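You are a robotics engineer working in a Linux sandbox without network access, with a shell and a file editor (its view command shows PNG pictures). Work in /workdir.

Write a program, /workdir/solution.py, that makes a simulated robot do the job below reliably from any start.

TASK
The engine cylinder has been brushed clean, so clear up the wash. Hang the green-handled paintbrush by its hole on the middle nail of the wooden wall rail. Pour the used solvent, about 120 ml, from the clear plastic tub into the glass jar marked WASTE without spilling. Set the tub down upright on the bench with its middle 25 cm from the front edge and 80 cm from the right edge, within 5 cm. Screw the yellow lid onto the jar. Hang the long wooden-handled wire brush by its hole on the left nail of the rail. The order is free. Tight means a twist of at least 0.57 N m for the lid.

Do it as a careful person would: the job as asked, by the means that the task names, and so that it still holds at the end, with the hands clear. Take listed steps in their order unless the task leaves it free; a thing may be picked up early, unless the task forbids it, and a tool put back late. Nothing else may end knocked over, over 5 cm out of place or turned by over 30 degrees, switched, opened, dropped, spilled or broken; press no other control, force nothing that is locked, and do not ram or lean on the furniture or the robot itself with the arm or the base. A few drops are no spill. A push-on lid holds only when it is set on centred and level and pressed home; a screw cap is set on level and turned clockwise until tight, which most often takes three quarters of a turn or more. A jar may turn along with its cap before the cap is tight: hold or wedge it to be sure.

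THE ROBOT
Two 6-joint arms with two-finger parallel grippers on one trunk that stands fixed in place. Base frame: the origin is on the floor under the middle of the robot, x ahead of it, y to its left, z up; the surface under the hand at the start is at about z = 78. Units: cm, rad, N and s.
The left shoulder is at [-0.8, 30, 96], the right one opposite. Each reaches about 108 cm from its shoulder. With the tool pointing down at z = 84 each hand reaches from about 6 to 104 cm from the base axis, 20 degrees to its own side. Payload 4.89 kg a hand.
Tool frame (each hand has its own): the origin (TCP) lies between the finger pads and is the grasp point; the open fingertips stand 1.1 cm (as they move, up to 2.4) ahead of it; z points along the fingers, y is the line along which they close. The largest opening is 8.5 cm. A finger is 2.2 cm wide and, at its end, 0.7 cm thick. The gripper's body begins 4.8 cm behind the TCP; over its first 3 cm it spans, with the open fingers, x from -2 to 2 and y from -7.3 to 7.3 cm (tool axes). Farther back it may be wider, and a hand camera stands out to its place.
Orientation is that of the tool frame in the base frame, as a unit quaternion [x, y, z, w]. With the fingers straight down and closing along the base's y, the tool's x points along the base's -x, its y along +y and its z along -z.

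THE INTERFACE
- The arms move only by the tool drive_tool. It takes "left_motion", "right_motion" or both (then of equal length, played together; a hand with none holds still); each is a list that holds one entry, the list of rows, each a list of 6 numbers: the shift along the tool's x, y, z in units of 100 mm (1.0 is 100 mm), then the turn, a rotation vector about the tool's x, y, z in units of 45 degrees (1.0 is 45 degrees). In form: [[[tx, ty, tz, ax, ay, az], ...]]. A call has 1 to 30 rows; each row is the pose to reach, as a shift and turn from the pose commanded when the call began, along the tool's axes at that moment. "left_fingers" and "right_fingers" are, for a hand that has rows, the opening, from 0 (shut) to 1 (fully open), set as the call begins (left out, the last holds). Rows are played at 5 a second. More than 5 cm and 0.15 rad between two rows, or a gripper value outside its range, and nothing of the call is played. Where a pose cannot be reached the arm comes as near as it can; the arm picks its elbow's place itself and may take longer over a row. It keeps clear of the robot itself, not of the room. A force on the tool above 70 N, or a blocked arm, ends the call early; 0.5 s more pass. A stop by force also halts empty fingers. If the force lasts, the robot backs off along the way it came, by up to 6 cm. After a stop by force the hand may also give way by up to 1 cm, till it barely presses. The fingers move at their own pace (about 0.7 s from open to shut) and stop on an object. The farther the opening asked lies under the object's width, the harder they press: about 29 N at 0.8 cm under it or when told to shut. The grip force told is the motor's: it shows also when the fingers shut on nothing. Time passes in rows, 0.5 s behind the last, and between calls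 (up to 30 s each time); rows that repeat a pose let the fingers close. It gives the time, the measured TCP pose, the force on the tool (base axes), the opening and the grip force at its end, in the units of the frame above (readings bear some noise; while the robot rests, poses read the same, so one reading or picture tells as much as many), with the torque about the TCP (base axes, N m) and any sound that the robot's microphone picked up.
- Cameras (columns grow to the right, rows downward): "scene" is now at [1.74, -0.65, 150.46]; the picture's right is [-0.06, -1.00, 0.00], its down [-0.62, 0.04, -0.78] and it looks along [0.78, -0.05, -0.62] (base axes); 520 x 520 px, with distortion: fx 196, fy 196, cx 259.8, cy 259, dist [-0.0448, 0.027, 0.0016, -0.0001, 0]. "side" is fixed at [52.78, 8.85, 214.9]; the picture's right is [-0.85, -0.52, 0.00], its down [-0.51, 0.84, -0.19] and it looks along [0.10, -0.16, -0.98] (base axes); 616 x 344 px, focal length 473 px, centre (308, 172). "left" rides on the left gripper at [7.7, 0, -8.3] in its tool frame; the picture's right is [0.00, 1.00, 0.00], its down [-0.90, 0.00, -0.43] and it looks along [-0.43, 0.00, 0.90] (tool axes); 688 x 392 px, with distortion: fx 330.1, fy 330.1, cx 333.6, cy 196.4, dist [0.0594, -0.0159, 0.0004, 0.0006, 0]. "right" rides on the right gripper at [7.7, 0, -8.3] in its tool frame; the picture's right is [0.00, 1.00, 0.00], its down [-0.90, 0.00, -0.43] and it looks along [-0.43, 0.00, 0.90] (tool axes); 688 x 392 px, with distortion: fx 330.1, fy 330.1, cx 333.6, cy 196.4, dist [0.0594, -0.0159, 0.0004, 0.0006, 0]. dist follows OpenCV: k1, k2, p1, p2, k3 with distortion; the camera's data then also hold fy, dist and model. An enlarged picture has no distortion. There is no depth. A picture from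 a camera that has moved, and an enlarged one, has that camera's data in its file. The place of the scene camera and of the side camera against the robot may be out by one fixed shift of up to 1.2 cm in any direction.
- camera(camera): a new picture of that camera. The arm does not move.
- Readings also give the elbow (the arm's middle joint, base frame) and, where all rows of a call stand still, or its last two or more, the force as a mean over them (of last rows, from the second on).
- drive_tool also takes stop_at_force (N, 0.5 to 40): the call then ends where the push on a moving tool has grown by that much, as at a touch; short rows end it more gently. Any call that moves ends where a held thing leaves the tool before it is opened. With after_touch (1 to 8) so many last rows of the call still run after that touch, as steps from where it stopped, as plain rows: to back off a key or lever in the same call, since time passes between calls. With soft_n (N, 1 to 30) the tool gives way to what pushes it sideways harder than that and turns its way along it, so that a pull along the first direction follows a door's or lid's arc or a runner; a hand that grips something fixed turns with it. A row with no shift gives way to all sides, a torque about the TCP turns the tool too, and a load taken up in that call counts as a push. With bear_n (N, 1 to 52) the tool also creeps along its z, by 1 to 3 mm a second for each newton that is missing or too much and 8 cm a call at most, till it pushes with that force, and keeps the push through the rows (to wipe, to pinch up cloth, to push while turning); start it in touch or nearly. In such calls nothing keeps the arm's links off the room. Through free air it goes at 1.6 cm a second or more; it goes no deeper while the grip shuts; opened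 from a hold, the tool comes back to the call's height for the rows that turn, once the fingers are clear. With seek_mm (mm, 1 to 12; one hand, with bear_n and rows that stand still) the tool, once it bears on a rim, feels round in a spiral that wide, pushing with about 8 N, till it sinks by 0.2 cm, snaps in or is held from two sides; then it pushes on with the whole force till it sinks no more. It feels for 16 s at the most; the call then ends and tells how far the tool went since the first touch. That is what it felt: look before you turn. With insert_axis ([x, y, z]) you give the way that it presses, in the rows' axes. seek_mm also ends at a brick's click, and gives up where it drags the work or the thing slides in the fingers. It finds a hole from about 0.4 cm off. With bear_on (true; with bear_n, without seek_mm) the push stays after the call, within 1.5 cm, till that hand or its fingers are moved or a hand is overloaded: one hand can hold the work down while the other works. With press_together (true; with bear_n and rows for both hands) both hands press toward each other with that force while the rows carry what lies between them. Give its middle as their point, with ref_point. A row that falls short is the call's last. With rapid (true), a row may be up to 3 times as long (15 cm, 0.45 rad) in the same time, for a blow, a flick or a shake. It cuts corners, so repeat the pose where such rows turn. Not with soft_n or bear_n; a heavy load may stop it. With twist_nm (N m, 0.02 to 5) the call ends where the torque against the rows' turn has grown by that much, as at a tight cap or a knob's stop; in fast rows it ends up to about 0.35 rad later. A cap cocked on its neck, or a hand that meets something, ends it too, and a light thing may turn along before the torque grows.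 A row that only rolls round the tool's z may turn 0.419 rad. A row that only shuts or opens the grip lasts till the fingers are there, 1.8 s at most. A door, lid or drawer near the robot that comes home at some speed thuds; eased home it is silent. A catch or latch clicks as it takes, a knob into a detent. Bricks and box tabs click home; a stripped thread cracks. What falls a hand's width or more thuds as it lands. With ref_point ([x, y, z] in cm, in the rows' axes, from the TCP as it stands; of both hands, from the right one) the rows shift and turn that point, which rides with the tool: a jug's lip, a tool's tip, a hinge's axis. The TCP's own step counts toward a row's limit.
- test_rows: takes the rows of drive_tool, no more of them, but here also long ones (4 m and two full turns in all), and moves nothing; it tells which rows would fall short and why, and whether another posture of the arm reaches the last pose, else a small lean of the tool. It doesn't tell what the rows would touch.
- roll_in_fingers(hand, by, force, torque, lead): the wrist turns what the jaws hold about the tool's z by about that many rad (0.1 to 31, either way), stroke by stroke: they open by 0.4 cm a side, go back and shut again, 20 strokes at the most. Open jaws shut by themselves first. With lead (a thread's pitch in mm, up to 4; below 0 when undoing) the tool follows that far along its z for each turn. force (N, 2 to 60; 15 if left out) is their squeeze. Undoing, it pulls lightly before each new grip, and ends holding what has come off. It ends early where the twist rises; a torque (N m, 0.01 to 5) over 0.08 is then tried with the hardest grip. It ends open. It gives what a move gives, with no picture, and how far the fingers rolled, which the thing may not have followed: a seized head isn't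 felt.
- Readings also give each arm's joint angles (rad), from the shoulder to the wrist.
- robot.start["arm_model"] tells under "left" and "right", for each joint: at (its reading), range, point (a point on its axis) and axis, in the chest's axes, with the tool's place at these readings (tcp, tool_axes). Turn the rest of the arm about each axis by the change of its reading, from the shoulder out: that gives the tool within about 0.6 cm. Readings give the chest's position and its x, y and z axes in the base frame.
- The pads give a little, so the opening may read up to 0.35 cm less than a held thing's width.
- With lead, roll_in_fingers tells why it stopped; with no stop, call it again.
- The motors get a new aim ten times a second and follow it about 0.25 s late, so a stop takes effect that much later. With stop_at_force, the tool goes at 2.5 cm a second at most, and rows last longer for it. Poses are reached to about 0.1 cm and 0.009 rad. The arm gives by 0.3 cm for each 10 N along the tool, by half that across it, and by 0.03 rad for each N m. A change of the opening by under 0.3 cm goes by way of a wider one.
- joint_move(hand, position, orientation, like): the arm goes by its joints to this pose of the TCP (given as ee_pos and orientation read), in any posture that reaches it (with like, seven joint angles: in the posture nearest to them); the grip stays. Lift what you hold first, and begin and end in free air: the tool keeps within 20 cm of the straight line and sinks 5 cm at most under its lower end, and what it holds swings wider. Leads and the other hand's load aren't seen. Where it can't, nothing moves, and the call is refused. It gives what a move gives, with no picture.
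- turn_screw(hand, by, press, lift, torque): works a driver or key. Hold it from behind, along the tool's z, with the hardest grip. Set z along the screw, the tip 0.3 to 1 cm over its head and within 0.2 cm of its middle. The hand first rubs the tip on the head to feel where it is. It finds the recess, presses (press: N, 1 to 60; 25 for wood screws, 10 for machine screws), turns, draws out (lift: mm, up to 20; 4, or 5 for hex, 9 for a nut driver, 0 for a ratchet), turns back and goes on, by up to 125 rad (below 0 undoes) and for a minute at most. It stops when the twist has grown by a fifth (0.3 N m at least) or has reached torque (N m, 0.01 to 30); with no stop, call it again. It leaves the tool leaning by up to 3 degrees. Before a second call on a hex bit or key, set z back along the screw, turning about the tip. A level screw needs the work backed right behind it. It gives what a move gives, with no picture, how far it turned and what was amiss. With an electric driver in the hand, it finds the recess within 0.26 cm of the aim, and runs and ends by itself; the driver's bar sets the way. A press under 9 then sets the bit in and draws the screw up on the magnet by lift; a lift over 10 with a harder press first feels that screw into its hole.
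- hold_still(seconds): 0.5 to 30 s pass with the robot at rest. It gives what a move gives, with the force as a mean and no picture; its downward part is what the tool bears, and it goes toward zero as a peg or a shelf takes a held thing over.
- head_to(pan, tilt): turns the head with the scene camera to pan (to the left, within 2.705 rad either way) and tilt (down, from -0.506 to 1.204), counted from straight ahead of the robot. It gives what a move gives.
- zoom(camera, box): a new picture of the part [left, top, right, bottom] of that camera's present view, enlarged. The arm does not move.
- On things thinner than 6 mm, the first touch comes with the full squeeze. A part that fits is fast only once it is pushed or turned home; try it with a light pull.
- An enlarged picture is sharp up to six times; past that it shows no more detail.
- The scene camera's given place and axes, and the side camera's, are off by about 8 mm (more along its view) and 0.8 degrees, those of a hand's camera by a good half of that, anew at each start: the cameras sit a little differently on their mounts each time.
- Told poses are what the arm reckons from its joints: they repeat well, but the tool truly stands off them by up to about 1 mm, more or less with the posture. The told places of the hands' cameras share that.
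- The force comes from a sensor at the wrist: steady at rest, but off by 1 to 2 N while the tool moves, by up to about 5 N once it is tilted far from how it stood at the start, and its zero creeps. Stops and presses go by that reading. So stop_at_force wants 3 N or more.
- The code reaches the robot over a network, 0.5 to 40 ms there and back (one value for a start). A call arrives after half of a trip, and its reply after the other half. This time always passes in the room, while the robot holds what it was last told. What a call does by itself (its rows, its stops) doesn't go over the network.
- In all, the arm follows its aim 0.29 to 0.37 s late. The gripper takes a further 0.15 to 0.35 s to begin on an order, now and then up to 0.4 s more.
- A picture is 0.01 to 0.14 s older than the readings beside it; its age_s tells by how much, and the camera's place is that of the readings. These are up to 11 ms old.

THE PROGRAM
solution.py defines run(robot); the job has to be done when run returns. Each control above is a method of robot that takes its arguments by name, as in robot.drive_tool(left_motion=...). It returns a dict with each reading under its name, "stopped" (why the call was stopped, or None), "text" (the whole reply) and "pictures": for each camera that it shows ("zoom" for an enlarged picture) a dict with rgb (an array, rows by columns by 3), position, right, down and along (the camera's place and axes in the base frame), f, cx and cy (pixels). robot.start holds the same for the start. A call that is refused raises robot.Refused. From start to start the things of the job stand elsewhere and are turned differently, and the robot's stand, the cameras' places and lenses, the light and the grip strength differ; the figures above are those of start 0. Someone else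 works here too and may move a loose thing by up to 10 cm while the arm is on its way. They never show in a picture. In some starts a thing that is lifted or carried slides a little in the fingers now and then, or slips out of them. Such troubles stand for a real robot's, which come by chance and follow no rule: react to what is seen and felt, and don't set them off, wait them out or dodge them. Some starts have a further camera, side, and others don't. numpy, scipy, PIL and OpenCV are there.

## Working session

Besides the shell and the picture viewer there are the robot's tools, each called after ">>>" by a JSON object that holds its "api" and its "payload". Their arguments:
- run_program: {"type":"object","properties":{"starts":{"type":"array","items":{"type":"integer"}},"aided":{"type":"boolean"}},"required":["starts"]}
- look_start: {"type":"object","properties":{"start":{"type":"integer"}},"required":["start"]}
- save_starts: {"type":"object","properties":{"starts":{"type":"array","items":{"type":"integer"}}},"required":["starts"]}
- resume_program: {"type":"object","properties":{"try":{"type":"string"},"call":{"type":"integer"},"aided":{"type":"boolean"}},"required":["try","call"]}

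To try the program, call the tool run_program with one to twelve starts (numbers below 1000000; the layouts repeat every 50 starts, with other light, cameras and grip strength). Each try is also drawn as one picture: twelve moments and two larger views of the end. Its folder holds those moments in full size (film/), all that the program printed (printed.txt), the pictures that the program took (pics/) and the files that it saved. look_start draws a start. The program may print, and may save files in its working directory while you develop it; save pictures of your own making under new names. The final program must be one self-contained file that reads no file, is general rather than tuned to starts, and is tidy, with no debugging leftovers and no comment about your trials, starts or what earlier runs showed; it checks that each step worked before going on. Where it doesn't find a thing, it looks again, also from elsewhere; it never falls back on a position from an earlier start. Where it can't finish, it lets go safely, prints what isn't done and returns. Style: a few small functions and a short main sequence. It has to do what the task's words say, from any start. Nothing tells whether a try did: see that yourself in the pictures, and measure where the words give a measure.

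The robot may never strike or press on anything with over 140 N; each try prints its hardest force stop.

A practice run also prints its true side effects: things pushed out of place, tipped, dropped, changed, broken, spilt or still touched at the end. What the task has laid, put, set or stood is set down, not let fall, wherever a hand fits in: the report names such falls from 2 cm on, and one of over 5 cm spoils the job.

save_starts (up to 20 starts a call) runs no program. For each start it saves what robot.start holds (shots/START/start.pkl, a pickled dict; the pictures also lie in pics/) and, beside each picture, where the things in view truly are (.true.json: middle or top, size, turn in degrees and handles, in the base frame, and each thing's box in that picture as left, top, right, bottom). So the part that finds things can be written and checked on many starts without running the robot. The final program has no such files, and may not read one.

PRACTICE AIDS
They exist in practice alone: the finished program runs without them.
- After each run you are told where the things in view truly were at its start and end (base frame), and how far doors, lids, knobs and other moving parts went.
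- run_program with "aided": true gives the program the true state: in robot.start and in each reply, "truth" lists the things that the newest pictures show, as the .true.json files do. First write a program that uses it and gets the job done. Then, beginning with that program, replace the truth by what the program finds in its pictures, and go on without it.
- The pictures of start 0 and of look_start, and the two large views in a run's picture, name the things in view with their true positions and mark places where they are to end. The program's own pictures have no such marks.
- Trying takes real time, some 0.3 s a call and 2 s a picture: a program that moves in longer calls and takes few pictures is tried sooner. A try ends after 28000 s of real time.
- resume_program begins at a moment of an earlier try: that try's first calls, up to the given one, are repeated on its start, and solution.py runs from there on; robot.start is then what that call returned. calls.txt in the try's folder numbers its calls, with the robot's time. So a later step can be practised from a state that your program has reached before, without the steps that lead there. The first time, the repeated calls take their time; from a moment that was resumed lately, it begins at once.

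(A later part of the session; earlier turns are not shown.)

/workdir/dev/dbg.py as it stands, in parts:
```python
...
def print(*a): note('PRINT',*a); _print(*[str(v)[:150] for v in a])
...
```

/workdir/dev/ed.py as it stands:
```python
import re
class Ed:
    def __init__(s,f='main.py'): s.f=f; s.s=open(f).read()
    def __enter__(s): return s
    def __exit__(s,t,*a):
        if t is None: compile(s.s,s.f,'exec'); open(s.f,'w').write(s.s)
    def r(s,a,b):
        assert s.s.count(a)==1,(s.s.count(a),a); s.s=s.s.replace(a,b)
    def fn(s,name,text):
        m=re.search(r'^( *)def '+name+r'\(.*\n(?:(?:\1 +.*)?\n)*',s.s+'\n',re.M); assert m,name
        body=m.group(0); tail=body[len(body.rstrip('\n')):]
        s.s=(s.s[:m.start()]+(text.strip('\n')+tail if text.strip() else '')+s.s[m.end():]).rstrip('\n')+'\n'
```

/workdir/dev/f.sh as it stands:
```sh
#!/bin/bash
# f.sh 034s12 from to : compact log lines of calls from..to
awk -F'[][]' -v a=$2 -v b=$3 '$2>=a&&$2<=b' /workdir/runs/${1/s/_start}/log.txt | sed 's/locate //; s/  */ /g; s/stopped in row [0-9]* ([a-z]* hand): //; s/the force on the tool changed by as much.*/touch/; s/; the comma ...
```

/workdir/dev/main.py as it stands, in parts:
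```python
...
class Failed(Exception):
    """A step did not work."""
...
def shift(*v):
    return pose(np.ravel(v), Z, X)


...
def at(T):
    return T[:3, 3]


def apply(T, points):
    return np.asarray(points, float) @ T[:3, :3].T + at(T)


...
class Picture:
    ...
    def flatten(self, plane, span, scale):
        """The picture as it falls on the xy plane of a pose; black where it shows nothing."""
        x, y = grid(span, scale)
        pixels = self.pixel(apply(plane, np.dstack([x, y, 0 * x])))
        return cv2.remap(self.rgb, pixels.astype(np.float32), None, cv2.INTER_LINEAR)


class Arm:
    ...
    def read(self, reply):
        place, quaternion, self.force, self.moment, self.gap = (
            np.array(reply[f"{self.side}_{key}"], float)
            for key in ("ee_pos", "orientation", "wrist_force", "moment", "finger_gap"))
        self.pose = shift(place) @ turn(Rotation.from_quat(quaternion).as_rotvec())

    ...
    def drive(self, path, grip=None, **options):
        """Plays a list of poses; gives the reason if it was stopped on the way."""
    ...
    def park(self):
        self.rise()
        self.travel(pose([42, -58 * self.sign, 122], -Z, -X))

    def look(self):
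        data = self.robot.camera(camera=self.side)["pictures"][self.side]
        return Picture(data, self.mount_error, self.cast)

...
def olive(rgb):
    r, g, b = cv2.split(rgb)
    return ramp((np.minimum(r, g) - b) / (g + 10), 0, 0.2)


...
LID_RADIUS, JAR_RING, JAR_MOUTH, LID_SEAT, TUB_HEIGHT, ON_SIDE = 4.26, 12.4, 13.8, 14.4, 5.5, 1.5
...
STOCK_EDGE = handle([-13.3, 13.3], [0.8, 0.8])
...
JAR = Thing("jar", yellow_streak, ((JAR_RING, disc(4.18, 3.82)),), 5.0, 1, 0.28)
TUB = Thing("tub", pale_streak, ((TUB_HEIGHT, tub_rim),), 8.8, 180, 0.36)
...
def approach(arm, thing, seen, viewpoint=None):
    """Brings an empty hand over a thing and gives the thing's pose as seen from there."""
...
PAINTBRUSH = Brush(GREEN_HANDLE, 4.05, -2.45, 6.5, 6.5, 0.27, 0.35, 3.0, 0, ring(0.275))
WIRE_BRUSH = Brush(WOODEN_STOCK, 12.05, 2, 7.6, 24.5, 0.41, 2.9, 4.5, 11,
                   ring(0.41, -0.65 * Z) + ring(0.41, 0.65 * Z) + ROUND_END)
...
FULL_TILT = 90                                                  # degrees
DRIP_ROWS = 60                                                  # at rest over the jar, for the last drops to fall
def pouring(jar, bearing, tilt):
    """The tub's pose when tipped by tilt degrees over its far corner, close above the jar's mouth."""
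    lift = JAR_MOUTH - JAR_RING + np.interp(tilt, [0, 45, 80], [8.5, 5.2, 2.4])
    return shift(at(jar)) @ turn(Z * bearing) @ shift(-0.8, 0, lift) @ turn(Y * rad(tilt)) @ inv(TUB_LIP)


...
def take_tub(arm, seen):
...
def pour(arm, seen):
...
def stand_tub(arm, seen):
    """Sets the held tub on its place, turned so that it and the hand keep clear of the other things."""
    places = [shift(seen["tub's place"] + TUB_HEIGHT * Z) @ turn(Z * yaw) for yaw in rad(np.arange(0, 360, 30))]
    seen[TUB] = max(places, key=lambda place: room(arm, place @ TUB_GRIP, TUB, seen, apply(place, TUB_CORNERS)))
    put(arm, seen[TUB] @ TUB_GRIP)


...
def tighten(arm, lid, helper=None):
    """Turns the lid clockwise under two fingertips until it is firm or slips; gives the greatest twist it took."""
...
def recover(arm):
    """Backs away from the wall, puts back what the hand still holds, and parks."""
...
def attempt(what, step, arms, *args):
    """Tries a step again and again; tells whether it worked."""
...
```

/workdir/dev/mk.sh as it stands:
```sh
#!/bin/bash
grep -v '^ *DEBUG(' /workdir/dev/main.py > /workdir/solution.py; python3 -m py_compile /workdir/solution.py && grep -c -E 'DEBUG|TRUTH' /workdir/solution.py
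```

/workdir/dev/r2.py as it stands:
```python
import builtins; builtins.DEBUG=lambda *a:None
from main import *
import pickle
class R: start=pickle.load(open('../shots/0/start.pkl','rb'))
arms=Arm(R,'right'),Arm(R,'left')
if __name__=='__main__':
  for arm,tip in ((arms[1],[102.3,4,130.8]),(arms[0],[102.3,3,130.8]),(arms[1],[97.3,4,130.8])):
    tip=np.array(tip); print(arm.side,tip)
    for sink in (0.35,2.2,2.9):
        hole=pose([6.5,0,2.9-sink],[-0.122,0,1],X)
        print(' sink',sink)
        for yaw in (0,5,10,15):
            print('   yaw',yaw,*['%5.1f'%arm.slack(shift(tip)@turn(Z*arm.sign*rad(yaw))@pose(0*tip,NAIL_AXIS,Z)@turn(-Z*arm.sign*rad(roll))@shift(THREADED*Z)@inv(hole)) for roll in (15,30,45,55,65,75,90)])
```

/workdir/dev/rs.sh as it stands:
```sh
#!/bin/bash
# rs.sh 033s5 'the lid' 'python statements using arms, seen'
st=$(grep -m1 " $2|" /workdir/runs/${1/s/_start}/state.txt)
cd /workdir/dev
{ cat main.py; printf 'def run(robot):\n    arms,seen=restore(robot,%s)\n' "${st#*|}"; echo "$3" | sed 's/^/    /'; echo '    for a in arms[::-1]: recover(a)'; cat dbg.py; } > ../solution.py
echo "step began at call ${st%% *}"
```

```bash
cd /workdir/dev; ./f.sh 057s195 4 62 120; grep '# tighten' ../runs/057_start195/log.txt; ./rs.sh 052s187 'the tub' "attempt('the tub',empty_tub,arms,seen); approach(arms[0],JAR,seen); arms[0].zoom(at(seen[JAR])-[5,0,12],14)"
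```

```text
[4] . r 6 [61.68 -33.1 104.0] F [-0.3 0.3 -0.1] gap 8.51 0.10
[5] . r 8 [61.05 -32.75 112.0] F [-0.3 0.0 0.0] gap 8.51 0.10
[6] . r 3 [61.05 -32.75 111.99] F [-0.2 0.2 0.2] gap 8.51 0.10
[7] lid on the jar 13 c 0.78 ok [ 64.06 -32.75 92.4 ] err [-0.04 0.05]
[8] . r 3 [61.13 -32.51 112.0] F [-0.1 0.1 0.3] gap 8.51 0.00
[9] lid on the jar 13 c 0.78 ok [ 64.12 -32.69 92.4 ] err [0.03 0.11]
[10] . r 30 [64.07 -32.69 104.28] F [0.0 -0.1 0.3] gap 5.50 0.10
[11] . r 7 [64.17 -32.68 104.0] F [-0.3 0.6 0.5] gap 5.50 0.00
[12] . r 7 [64.16 -32.68 95.93] F [-0.7 0.2 0.5] gap 5.50 0.10
[13] . r 9 [64.18 -32.65 95.2] F [-0.6 0.3 1.4] gap 5.57 0.40 !! touch
[14] . r 3 [64.17 -32.64 95.84] F [-0.1 0.4 -0.1] gap 5.50 0.00
[15] . r 30 [61.71 -32.54 99.22] F [-0.1 -0.1 0.0] gap 8.51 0.00
[16] . r 7 [61.61 -32.55 99.31] F [0.3 0.4 -0.4] gap 8.51 0.10
[17] . r 17 [61.62 -32.49 92.35] F [-0.2 0.4 0.8] gap 8.51 0.00
[18] . r 12 [63.04 -32.59 92.42] F [-1.2 1.6 0.7] gap 8.51 0.20
[19] . r 4 [63.05 -32.54 92.43] F [-1.1 1.1 2.0] gap 8.48 30.80
[20] ~ lid [64.5 -32.7 95.1] -95.00 14 h[-1.49 0.01 0.27]
[20] . r 9 [63.01 -32.6 95.37] F [-0.2 0.3 -0.7] gap 8.48 30.70
[21] ~ lid [64.5 -32.7 103.7] -95.00 14 h[-1.49 -0.  0.24]
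[21] . r 7 [63.01 -32.59 103.94] F [-0.1 0.4 -0.3] gap 8.48 30.40
[22] ~ lid [31.8 -21.3 103.8] -80.00 14 h[-1.63 -0.02 0.2 ]
[22] . r 18 [30.22 -21.69 104.0] F [0.1 0.2 -0.3] gap 8.35 27.40
[23] ~ lid [31.9 -21.2 88.2] -80.00 14 h[-1.74 -0.03 0.23]
[23] . r 10 [30.21 -21.61 88.43] F [-0.7 0.3 0.3] gap 8.35 27.60
[24] ~ lid [31.8 -21.3 81.1] -80.00 14 h[-1.68 0.05 0.27]
[24] . r 16 [30.19 -21.77 81.37] F [-0.3 0.2 0.7] gap 8.35 27.50
[25] ~ lid [31.9 -21.3 79.8] -80.00 14 h[-1.77 0.03 0.24]
[25] . r 30 [30.19 -21.77 80.04] F [-0.1 -0.1 0.1] gap 8.35 27.40 !! touch
[26] ~ lid [31.8 -21.3 78.7] -80.00 0 h[-1.67 0.04 1.34]
[26] . r 4 [30.19 -21.76 80.04] F [-0.2 0.3 0.1] gap 8.51 0.20
[27] . r 17 [30.21 -21.76 85.06] F [-0.3 0.6 -0.5] gap 8.51 0.00
[28] . r 12 [30.17 -21.84 103.99] F [-0.5 0.2 -0.6] gap 8.51 0.00
[28] ! the lid: it sat askew on the neck
[29] . r 21 [41.92 -58.21 121.87] F [0.1 0.5 0.1] gap 8.51 0.10
[30] . l 5 [41.96 57.99 122.01] F [-0.3 0.0 -0.3] gap 8.48 0.00
[31] . r 18 [61.19 -32.47 112.06] F [-0.8 0.2 -0.2] gap 8.51 0.00
[32] . r 3 [61.19 -32.46 112.06] F [-0.6 0.3 -0.1] gap 8.51 0.00
[33] lid on the jar 13 c 0.15 NONE [ 63.44 -32. 92.4 ] err [ 31.64 -10.7 ]
[34] . r 3 [60.97 -33.29 111.53] F [-0.1 0.4 0.2] gap 8.51 0.10
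[35] jar 13 c 0.80 ok [ 64.06 -32.06 90.4 ] err [-0.14 -0.06]
[36] . r 3 [61.11 -31.92 111.51] F [0.1 -0.3 0.1] gap 8.51 0.10
[37] jar 13 c 0.80 ok [ 64.12 -32.06 90.4 ] err [-0.08 -0.06]
[38] . r 18 [30.3 -21.66 104.14] F [0.1 0.1 0.5] gap 8.51 0.10
[39] . r 7 [30.15 -21.77 95.37] F [-0.1 0.8 0.2] gap 8.51 0.00
[40] lid 13 c 0.90 ok [ 31.69 -21.31 79.4 ] err [-0.11 -0.01]
[41] # upside_down 0.95
[42] . r 8 [29.24 -21.9 86.41] F [-0.1 -0.5 0.6] gap 8.51 0.20
[43] . r 17 [29.25 -21.92 79.43] F [0.0 -0.2 0.5] gap 8.51 0.00
[44] . r 12 [30.63 -21.48 79.41] F [-0.5 0.0 0.3] gap 8.51 0.00
[45] . r 4 [30.63 -21.48 79.45] F [-0.4 0.2 1.8] gap 8.48 30.50
[46] ~ lid [31.7 -21.2 81.7] -79.00 0 h[-1.15 -0.02 0.67]
[46] . r 9 [30.58 -21.47 82.37] F [-0.3 -0.2 -0.2] gap 8.48 30.70
[47] ~ lid [31.7 -21.2 103.2] -79.00 0 h[-1.15 0.07 0.73]
[47] . r 13 [30.6 -21.56 103.93] F [-0.4 0.3 -0.3] gap 8.48 30.50
[48] ~ lid [70.1 -32.5 103.3] -97.00 0 h[-1.16 0.06 0.65]
[48] . r 20 [68.94 -32.49 103.95] F [-1.0 0.4 -0.2] gap 8.48 30.80
[49] . r 3 [69.02 -32.32 103.39] F [0.3 0.4 -0.1] gap 8.48 30.80
[50] jar 13 c 0.80 ok [ 64.19 -32.06 90.4 ] err [-0.01 -0.06]
[51] # set_lid -0.03 [-0.08 0.09 -0.01]
[52] ~ lid [64.3 -31.9 93.9] -97.00 0 h[-1.21 0.09 0.74]
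[52] . r 10 [63.09 -31.92 94.64] F [0.1 0.1 0.2] gap 8.48 31.00
[53] ~ lid [64.3 -31.9 91.7] -97.00 0 h[-1.2  0.04 0.68]
[53] . r 28 [63.1 -31.87 92.38] F [-0.7 0.5 0.7] gap 8.48 30.90 !! touch
[54] . r 4 [63.1 -31.87 92.38] F [-0.4 0.1 0.5] gap 8.51 0.00
[55] . r 10 [60.34 -31.73 92.39] F [0.1 0.4 0.2] gap 8.51 0.10
[56] . r 4 [60.35 -31.74 92.38] F [0.1 0.2 0.0] gap 8.51 0.10
[57] . r 17 [60.34 -31.77 97.4] F [-0.4 0.4 -0.8] gap 8.51 0.00
[58] . r 6 [60.3 -31.8 104.01] F [-0.1 0.2 0.0] gap 8.51 0.10
[59] . r 8 [61.19 -31.9 112.04] F [-0.6 0.2 -0.1] gap 8.51 0.10
[60] . r 3 [61.29 -31.78 111.93] F [-0.2 0.0 0.2] gap 8.51 0.00
[61] lid on the jar 13 c 0.85 ok [ 64.16 -31.94 92.4 ] err [-0.14 -0.04]
[62] . r 30 [64.13 -31.87 104.27] F [-0.3 0.0 0.4] gap 5.50 0.00
[129] # tighten 4.96 [0.43 0.51 0.61 0.63 0.6  0.65 0.6  0.65 0.67 0.69 0.65 0.67 0.7  0.66]
step began at call 152
```

>>> {"api": "resume_program", "payload": {"try": "052_start187", "call": 152}}

```text
start 187: the program ran to its end; ended at 496 s after 54 calls; force stops 0; side effects: none; picture: runs/058_start187/film.png
truly, at the start (base frame, cm): pale bristled brush middle [79.3, -22.4, 84.1], turned 54.0 degrees; middle nail top [99.5, -2.0, 130.4], turned -90.0 degrees; wash tub middle [84.7, -22.8, 80.7], turned -144.0 degrees; waste jar middle [54.9, -24.7, 84.9], turned 49.0 degrees; wash bench top [62.3, 0.0, 78.0], turned -90.0 degrees; wire brush middle [50.8, 28.4, 80.0], turned 155.0 degrees; left nail top [99.5, 9.0, 130.4], turned -90.0 degrees
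truly, at the end (base frame, cm): pale bristled brush middle [99.7, -1.9, 122.8], turned 164.0 degrees; middle nail top [99.5, -2.0, 130.4], turned -90.0 degrees; wash tub middle [46.9, 0.4, 80.7], turned -180.0 degrees; waste jar middle [54.9, -24.7, 84.9], turned 49.0 degrees; wash bench top [62.3, 0.0, 78.0], turned -90.0 degrees; wire brush middle [100.0, 9.0, 117.7], turned -178.0 degrees; left nail top [99.5, 9.0, 130.4], turned -90.0 degrees; parts scale tare button middle [49.9, 64.5, 79.9], slid to -0.0 (shut 0.0, open 0.2); vice jaw middle [22.0, -69.0, 85.0], slid to 0.0 (shut 0.0, open 8.0)
truly, parts that move: parts scale tare button slides from 0 (shut) to 2 (open) mm: -0 at the start, -0 to -0 on the way, -0 at the end; vice jaw slides from 0 (shut) to 80 (open) mm: 0 at the start, 0 to 0 on the way, 0 at the end
```

```bash
cd /workdir/dev; python3 - <<'E'
import glob,re,numpy as np
out=[]
for d in sorted(glob.glob('../runs/04[258]_*')+glob.glob('../runs/052_*')):
    L=re.findall(r'# tighten ([\d.]+) \[([^\]]*)\]',open(d+'/log.txt').read())
    if not L: continue
    v=[np.sort(np.array(x[1].split(),float))[::-1] for x in L]
    a=np.sort(np.concatenate(v))[::-1]
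    out.append((a[0],a[:3].mean().round(2),d[-3:],[x[0] for x in v]))
for o in sorted(out)[:22]: print(float(o[0]),float(o[1]),o[2],[float(x) for x in o[3]])
print(len(out),sum(len(o[3])>1 for o in out))
E
ls ../runs | tail -1; cp $(ls ../runs/058_start187/pics/*zoom.png | tail -1) /tmp/a.png
```

```text
0.72 0.7 179 [0.72]
0.72 0.7 183 [0.72]
0.72 0.71 176 [0.72]
0.73 0.66 194 [0.63, 0.73]
0.73 0.71 186 [0.73]
0.73 0.72 196 [0.73]
0.74 0.73 199 [0.74]
0.74 0.74 192 [0.74]
0.75 0.74 163 [0.75]
0.75 0.74 181 [0.75]
0.76 0.73 165 [0.76]
0.77 0.74 185 [0.68, 0.77]
0.77 0.76 156 [0.77]
0.78 0.73 184 [0.78]
0.78 0.75 157 [0.78]
0.78 0.76 168 [0.78]
0.79 0.73 174 [0.79]
0.79 0.73 190 [0.79]
0.79 0.74 150 [0.79]
0.79 0.75 187 [0.79]
0.79 0.76 155 [0.79]
0.8 0.72 172 [0.4, 0.8]
48 8
058_start187
```

View /tmp/a.png

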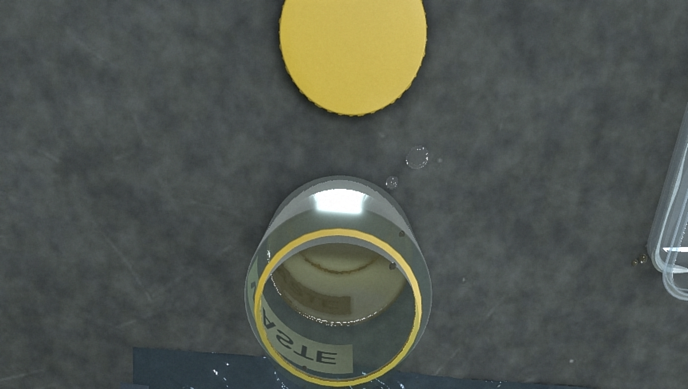

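```bash
cd /workdir/dev; python3 - <<'E'
from r2 import *
# volume left against tilt, for the tub model
x,y,z=np.meshgrid(np.arange(-7.5,7.5,.1),np.arange(-5.1,5.1,.1),np.arange(-5.3,0,.1))
k=-z/5.5*0.75
m=np.hypot(np.maximum(abs(x)-5.8+k,0),np.maximum(abs(y)-3.45+k,0))<1.4
P=np.c_[x[m],y[m],z[m]]; rim=P[P[:,2]>-0.11]
o=[]
for t in range(20,91,5):
    T=pouring(np.eye(4),0,t); o.append((t,round((apply(T,P)[:,2]<apply(T,rim)[:,2].min()).sum()*1e-3,1)))
print(*[(a,float(b)) for a,b in o])
from ed import Ed
with Ed() as e:
    e.r(''' + back + back[-1:] * DRIP_ROWS)''',''' + back)''')
    e.r('''DRIP_ROWS = 60                                                  # at rest over the jar, for the last drops to fall
''','')
    e.r('''path[:24:3] + path[24:] + path[-1:] * 15''','''path[:24:3] + path[24:44] + path[44:54:2] + path[54::4] + path[-1:] * 17''')
E
./rs.sh 052s187 'the tub' "attempt('the tub',empty_tub,arms,seen); approach(arms[0],JAR,seen); arms[0].zoom(at(seen[JAR])-[5,0,12],14)"; ./f.sh 058s187 20 45 110
```

```text
(20, 273.4) (25, 193.2) (30, 133.4) (35, 91.9) (40, 63.6) (45, 44.0) (50, 30.1) (55, 19.9) (60, 12.9) (65, 7.6) (70, 3.8) (75, 1.1) (80, 0.0) (85, 0.0) (90, 0.0)
step began at call 152
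[20] . r 9 [78.94 -27.05 85.35] F [-0.1 -0.8 -1.7] gap 0.29 26.80
[21] . r 12 [78.88 -27.08 103.94] F [-0.1 -0.5 -1.0] gap 0.29 27.10
[22] . r 21 [39.55 -23.96 116.09] F [0.3 -0.2 -1.0] gap 0.29 27.70
[23] . r 3 [39.57 -23.75 116.19] F [0.1 -0.5 -1.2] gap 0.29 27.20
[24] jar 13 c 0.79 ok [ 54.81 -24.88 90.4 ] err 
[25] . r 9 [39.65 -23.77 104.02] F [-0.6 -0.3 -1.2] gap 0.29 27.00
[26] . r 3 [39.64 -23.77 102.21] F [-0.2 -0.3 -1.2] gap 0.29 27.00
[27] jar 13 c 0.62 ok [ 54.75 -24.88 90.4 ] err 
[28] . r 5 [39.64 -23.77 102.22] F [-0.1 -0.3 -1.1] gap 0.29 27.20
[29] # tub_slide 0.68 -0.10
[30] . r 6 [39.57 -23.79 99.2] F [-0.7 -0.2 -0.8] gap 0.29 27.50
[31] . r 30 [42.2 -25.25 105.36] F [0.6 1.2 -0.5] gap 0.29 27.20
[32] . r 30 [46.95 -27.92 106.79] F [-0.1 0.5 0.3] gap 0.29 26.60
[33] . r 30 [49.79 -29.64 107.03] F [-0.3 0.7 0.4] gap 0.29 26.30
[34] . r 30 [39.65 -23.76 101.22] F [-0.1 -0.1 0.3] gap 0.29 26.80
[35] . r 30 [39.65 -23.76 101.22] F [-0.4 0.2 0.3] gap 0.29 27.00
[36] . r 29 [39.65 -23.76 101.22] F [0.0 -0.1 0.2] gap 0.29 27.30
[37] . r 4 [39.57 -23.77 104.04] F [-0.1 -0.3 0.1] gap 0.29 26.90
[38] . r 14 [39.4 0.15 104.09] F [-0.3 -0.5 0.3] gap 0.29 26.90
[39] . r 9 [39.55 0.09 91.42] F [-0.5 -0.3 0.4] gap 0.29 27.00
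[40] . r 16 [39.59 0.19 84.42] F [-0.5 -0.2 0.7] gap 0.29 27.10
[41] . r 30 [39.58 0.19 82.39] F [-0.1 0.0 1.2] gap 0.29 26.50 !! touch
[42] . r 4 [39.58 0.19 82.39] F [-0.3 -0.4 0.5] gap 2.81 0.10
[43] . r 17 [38.86 0.22 87.34] F [-0.2 -0.2 0.4] gap 2.81 0.10
[44] . r 11 [38.83 0.16 103.94] F [-0.6 0.1 0.6] gap 2.81 0.10
[45] . r 14 [44.08 -1.56 112.12] F [-0.7 0.3 0.6] gap 8.51 0.00
```

```bash
cd /workdir/dev; python3 - <<'E'
from ed import Ed
with Ed() as e:
    e.r('''arm.drive(path[:24:3] + path[24:44] + path[44:54:2] + path[54::4] + path[-1:] * 17)''','''arm.drive(path[:POURING[0]:3]) or arm.drive([path[tilt] for tilt in POURING] + path[-1:] * 20)''')
    e.r('''FULL_TILT = 90                                                  # degrees
''','''FULL_TILT = 90                                                  # degrees
# The tilts of one unbroken call; they quicken as the tub empties, since a thin trickle clings to its outside.
POURING = [*range(25, 45), 46, 48, 51, 54, 58, 63, 69, 76, 83, FULL_TILT]
''')
E
./rs.sh 052s187 'the tub' "attempt('the tub',empty_tub,arms,seen); approach(arms[0],JAR,seen); arms[0].zoom(at(seen[JAR])-[5,0,12],14)"
```

```text
step began at call 152
```

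>>> {"api": "resume_program", "payload": {"try": "052_start187", "call": 152}}

```text
start 187: the program ran to its end; ended at 476 s after 52 calls; force stops 0; side effects: none; picture: runs/059_start187/film.png
truly, at the start (base frame, cm): pale bristled brush middle [79.3, -22.4, 84.1], turned 54.0 degrees; middle nail top [99.5, -2.0, 130.4], turned -90.0 degrees; wash tub middle [84.7, -22.8, 80.7], turned -144.0 degrees; waste jar middle [54.9, -24.7, 84.9], turned 49.0 degrees; wash bench top [62.3, 0.0, 78.0], turned -90.0 degrees; wire brush middle [50.8, 28.4, 80.0], turned 155.0 degrees; left nail top [99.5, 9.0, 130.4], turned -90.0 degrees
truly, at the end (base frame, cm): pale bristled brush middle [99.7, -1.9, 122.8], turned 164.0 degrees; middle nail top [99.5, -2.0, 130.4], turned -90.0 degrees; wash tub middle [46.9, 0.4, 80.7], turned -180.0 degrees; waste jar middle [54.9, -24.7, 84.9], turned 49.0 degrees; wash bench top [62.3, 0.0, 78.0], turned -90.0 degrees; wire brush middle [100.0, 9.0, 117.7], turned -178.0 degrees; left nail top [99.5, 9.0, 130.4], turned -90.0 degrees; parts scale tare button middle [49.9, 64.5, 79.9], slid to -0.0 (shut 0.0, open 0.2); vice jaw middle [22.0, -69.0, 85.0], slid to 0.0 (shut 0.0, open 8.0)
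truly, parts that move: parts scale tare button slides from 0 (shut) to 2 (open) mm: -0 at the start, -0 to -0 on the way, -0 at the end; vice jaw slides from 0 (shut) to 80 (open) mm: 0 at the start, 0 to 0 on the way, 0 at the end
```

```bash
cd /workdir/dev; cp $(ls ../runs/059_start187/pics/*zoom.png | tail -1) /tmp/a.png; grep -E '^\[3[0-5]\]' ../runs/059_start187/log.txt | cut -c1-200
```

```text
[30]   . r 6 t 416.30 [39.55, -23.77, 99.24] F [-0.7, -0.4, -0.7] Mz 0.01 gap 0.29 27.40
[31]   . r 9 t 418.70 [40.18, -24.1, 102.86] F [0.2, 0.3, -1.0] Mz 0.04 gap 0.29 27.40
[32]   . r 30 t 425.40 [49.82, -29.62, 107.16] F [0.3, 0.6, -0.1] Mz 0.20 gap 0.29 26.80
[33]   . r 20 t 430.00 [49.8, -29.64, 107.13] F [0.2, 0.7, 0.1] Mz 0.20 gap 0.29 26.40
[34]   . r 29 t 436.50 [39.54, -23.71, 101.23] F [-0.3, -0.4, 0.2] Mz 0.02 gap 0.29 26.80
[35]   . r 4 t 437.90 [39.5, -23.81, 104.01] F [-0.4, -0.6, -0.1] Mz 0.01 gap 0.29 26.70
```

View /tmp/a.png

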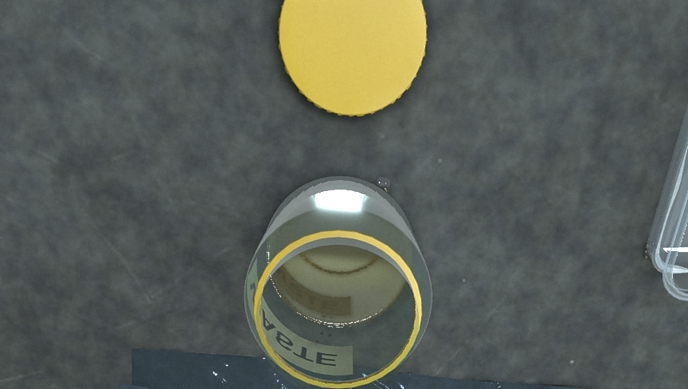

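```bash
cd /workdir/dev; ./mk.sh; python3 - <<'E'
import ast,re
s=open('../solution.py').read(); t=ast.parse(s)
names=set()
for n in ast.walk(t):
    if isinstance(n,(ast.FunctionDef,ast.ClassDef)): names.add(n.name)
    if isinstance(n,ast.Name) and isinstance(n.ctx,ast.Store): names.add(n.id)
    if isinstance(n,ast.alias): names.add(n.asname or n.name)
loads={n.id for n in ast.walk(t) if isinstance(n,ast.Name) and isinstance(n.ctx,ast.Load)}|{n.attr for n in ast.walk(t) if isinstance(n,ast.Attribute)}
print('unused',names-loads)
for f in ast.walk(t):
    if isinstance(f,ast.FunctionDef):
        L={n.id for n in ast.walk(f) if isinstance(n,ast.Name) and isinstance(n.ctx,ast.Load)}
        u=[a.arg for a in f.args.args if a.arg not in L]+[n.id for n in ast.walk(f) if isinstance(n,ast.Name) and isinstance(n.ctx,ast.Store) and n.id not in L and n.id!='_']
        if u: print(f.name,u)
for i,l in enumerate(s.split('\n'),1):
    if len(l)>120: print(i,len(l),l)
E
```

```text
0
unused {'run', '__init__', '_'}
yellow ['scale']
green ['scale']
wood ['scale']
284 121     return cv2.morphologyEx(image, cv2.MORPH_TOPHAT, cv2.getStructuringElement(cv2.MORPH_ELLIPSE, (int(width) | 1,) * 2))
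340 123 STOCK_FACE = handle([-13.3, -13, -12, -1, 0.5, 2, 10, 12.2, 13, 13.3], [0, 0.9, 1.5, 1.5, 1.05, 0.95, 1.17, 1.17, 0.75, 0])
348 124 WOODEN_STOCK = Thing("wire brush", wood, ((3.4, STOCK_FACE), (1.0, STOCK_UNTUFTED), (ON_SIDE, STOCK_EDGE)), 13.3, 360, 0.66)
391 121     """The origin of a shape whose edges, as points and normals, lie near a guessed pose; its size tells the distance."""
563 122     """The room that a hand and the outline of its thing have; a low wrist has none over the crowded back of the bench."""
580 121 # hole, waist: the x of these on the brush; shank, lever: from the hole to the fingers, and to the point it swings about;
626 123     """For the wire brush on its side: its pose with the right end forward, and the sign of the y that its tufts are at."""
```

```bash
cd /workdir/dev; python3 - <<'E'
from ed import Ed
with Ed() as e:
    e.fn('empty_tub','''
def empty_tub(arms, seen):
    arm = arms[0]
    if not seen.get("poured"):
        approach(arm, JAR, seen)
        take_tub(arm, seen)
        pour(arm, seen)
        stand_tub(arm, seen)
    tub = approach(arm, TUB, seen)
    seen["poured"] = np.median(olive(arm.look().flatten(shift(-5 * Z) @ tub, 2.5, 4))) < 0.85
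    if not seen["poured"]:
        raise Failed("there is solvent left in the tub")


def check_tub(arms, seen):
    """Makes sure that the tub stands on its place, and sets it there again if it does not."""
    arm = arms[0]
    if norm((at(approach(arm, TUB, seen)) - seen["tub's place"])[:2]) > 3:
        take_tub(arm, seen)
        stand_tub(arm, seen)
        raise Failed("it stood off its place")
''')
    e.r('''        twist = max(twist, tighten(right, lid, left))
''','''        twist = max(twist, tighten(right, lid, left))
        left.park()
''')
    e.fn('run','''
def run(robot):
    arms, seen = (Arm(robot, "right"), Arm(robot, "left")), {}
    ready = attempt("looking around", survey, arms, seen)
    paintbrush = ready and attempt("the paintbrush", hang, arms, seen, PAINTBRUSH)
    wire_brush = ready and attempt("the wire brush", hang, arms, seen, WIRE_BRUSH)
    solvent = paintbrush and attempt("the solvent", empty_tub, arms, seen)
    lid = solvent and attempt("the lid", close_jar, arms, seen)
    tub = solvent and attempt("the tub", check_tub, arms, seen)
    for arm in reversed(arms):
        recover(arm)
    results = {"hanging the paintbrush": paintbrush, "hanging the wire brush": wire_brush,
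               "pouring the solvent": solvent, "screwing the lid on": lid, "setting the tub down": tub}
    undone = [what for what, done in results.items() if not done]
    print("Not done: " + ", ".join(undone) if undone else "The wash is cleared up.")
''')
    e.r('''def narrow(image, width):
    """Keeps what stands out in streaks under width pixels wide."""
    return cv2.morphologyEx(image, cv2.MORPH_TOPHAT, cv2.getStructuringElement(cv2.MORPH_ELLIPSE, (int(width) | 1,) * 2))
''','''def round_kernel(width):
    return cv2.getStructuringElement(cv2.MORPH_ELLIPSE, (int(width) | 1,) * 2)


def narrow(image, width):
    """Keeps what stands out in streaks under width pixels wide."""
    return cv2.morphologyEx(image, cv2.MORPH_TOPHAT, round_kernel(width))
''')
    e.r('''cv2.getStructuringElement(cv2.MORPH_ELLIPSE, (int(1.5 * scale) | 1,) * 2)''','round_kernel(1.5 * scale)')
    e.r('''12.2, 13, 13.3], [0, 0.9, 1.5,''','''12.2, 13, 13.3],
                    [0, 0.9, 1.5,''')
    e.r('''(ON_SIDE, STOCK_EDGE)), 13.3, 360, 0.66)''','''(ON_SIDE, STOCK_EDGE)),
                     13.3, 360, 0.66)''')
    e.r('''The origin of a shape whose edges, as points and normals, lie near a guessed pose; its size tells the distance.''','''The origin of a shape whose edges (points, normals) lie near a guessed pose; its size tells the distance.''')
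    e.r('''The room that a hand and the outline of its thing have; a low wrist has none over the crowded back of the bench.''','''The room for a hand and its thing's outline; a low wrist has none over the crowded back of the bench.''')
    e.r('''# hole, waist: the x of these on the brush; shank, lever: from the hole to the fingers, and to the point it swings about;
# bore: the hole's radius; sink: how far the fingertips go under the outline; nail: its y from the rail's middle;
# edges: those to be seen round the hole
''','''# hole, waist: their x on the brush; shank, lever: from the hole to the fingers, and to the point it swings about;
# bore: the hole's radius; sink: how far the fingertips go under the outline; nail: its y from the rail's middle;
# edges: those to be seen round the hole
''')
    e.r('''For the wire brush on its side: its pose with the right end forward, and the sign of the y that its tufts are at.''','''For the wire brush on its side: its pose with the hole forward, and the sign of the y that its tufts are at.''')
E
./mk.sh; awk 'length>120' ../solution.py; wc -l ../solution.py; cp main.py main_v7.py; cat main.py dbg.py > ../solution.py
```

```text
0
1094 ../solution.py
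```

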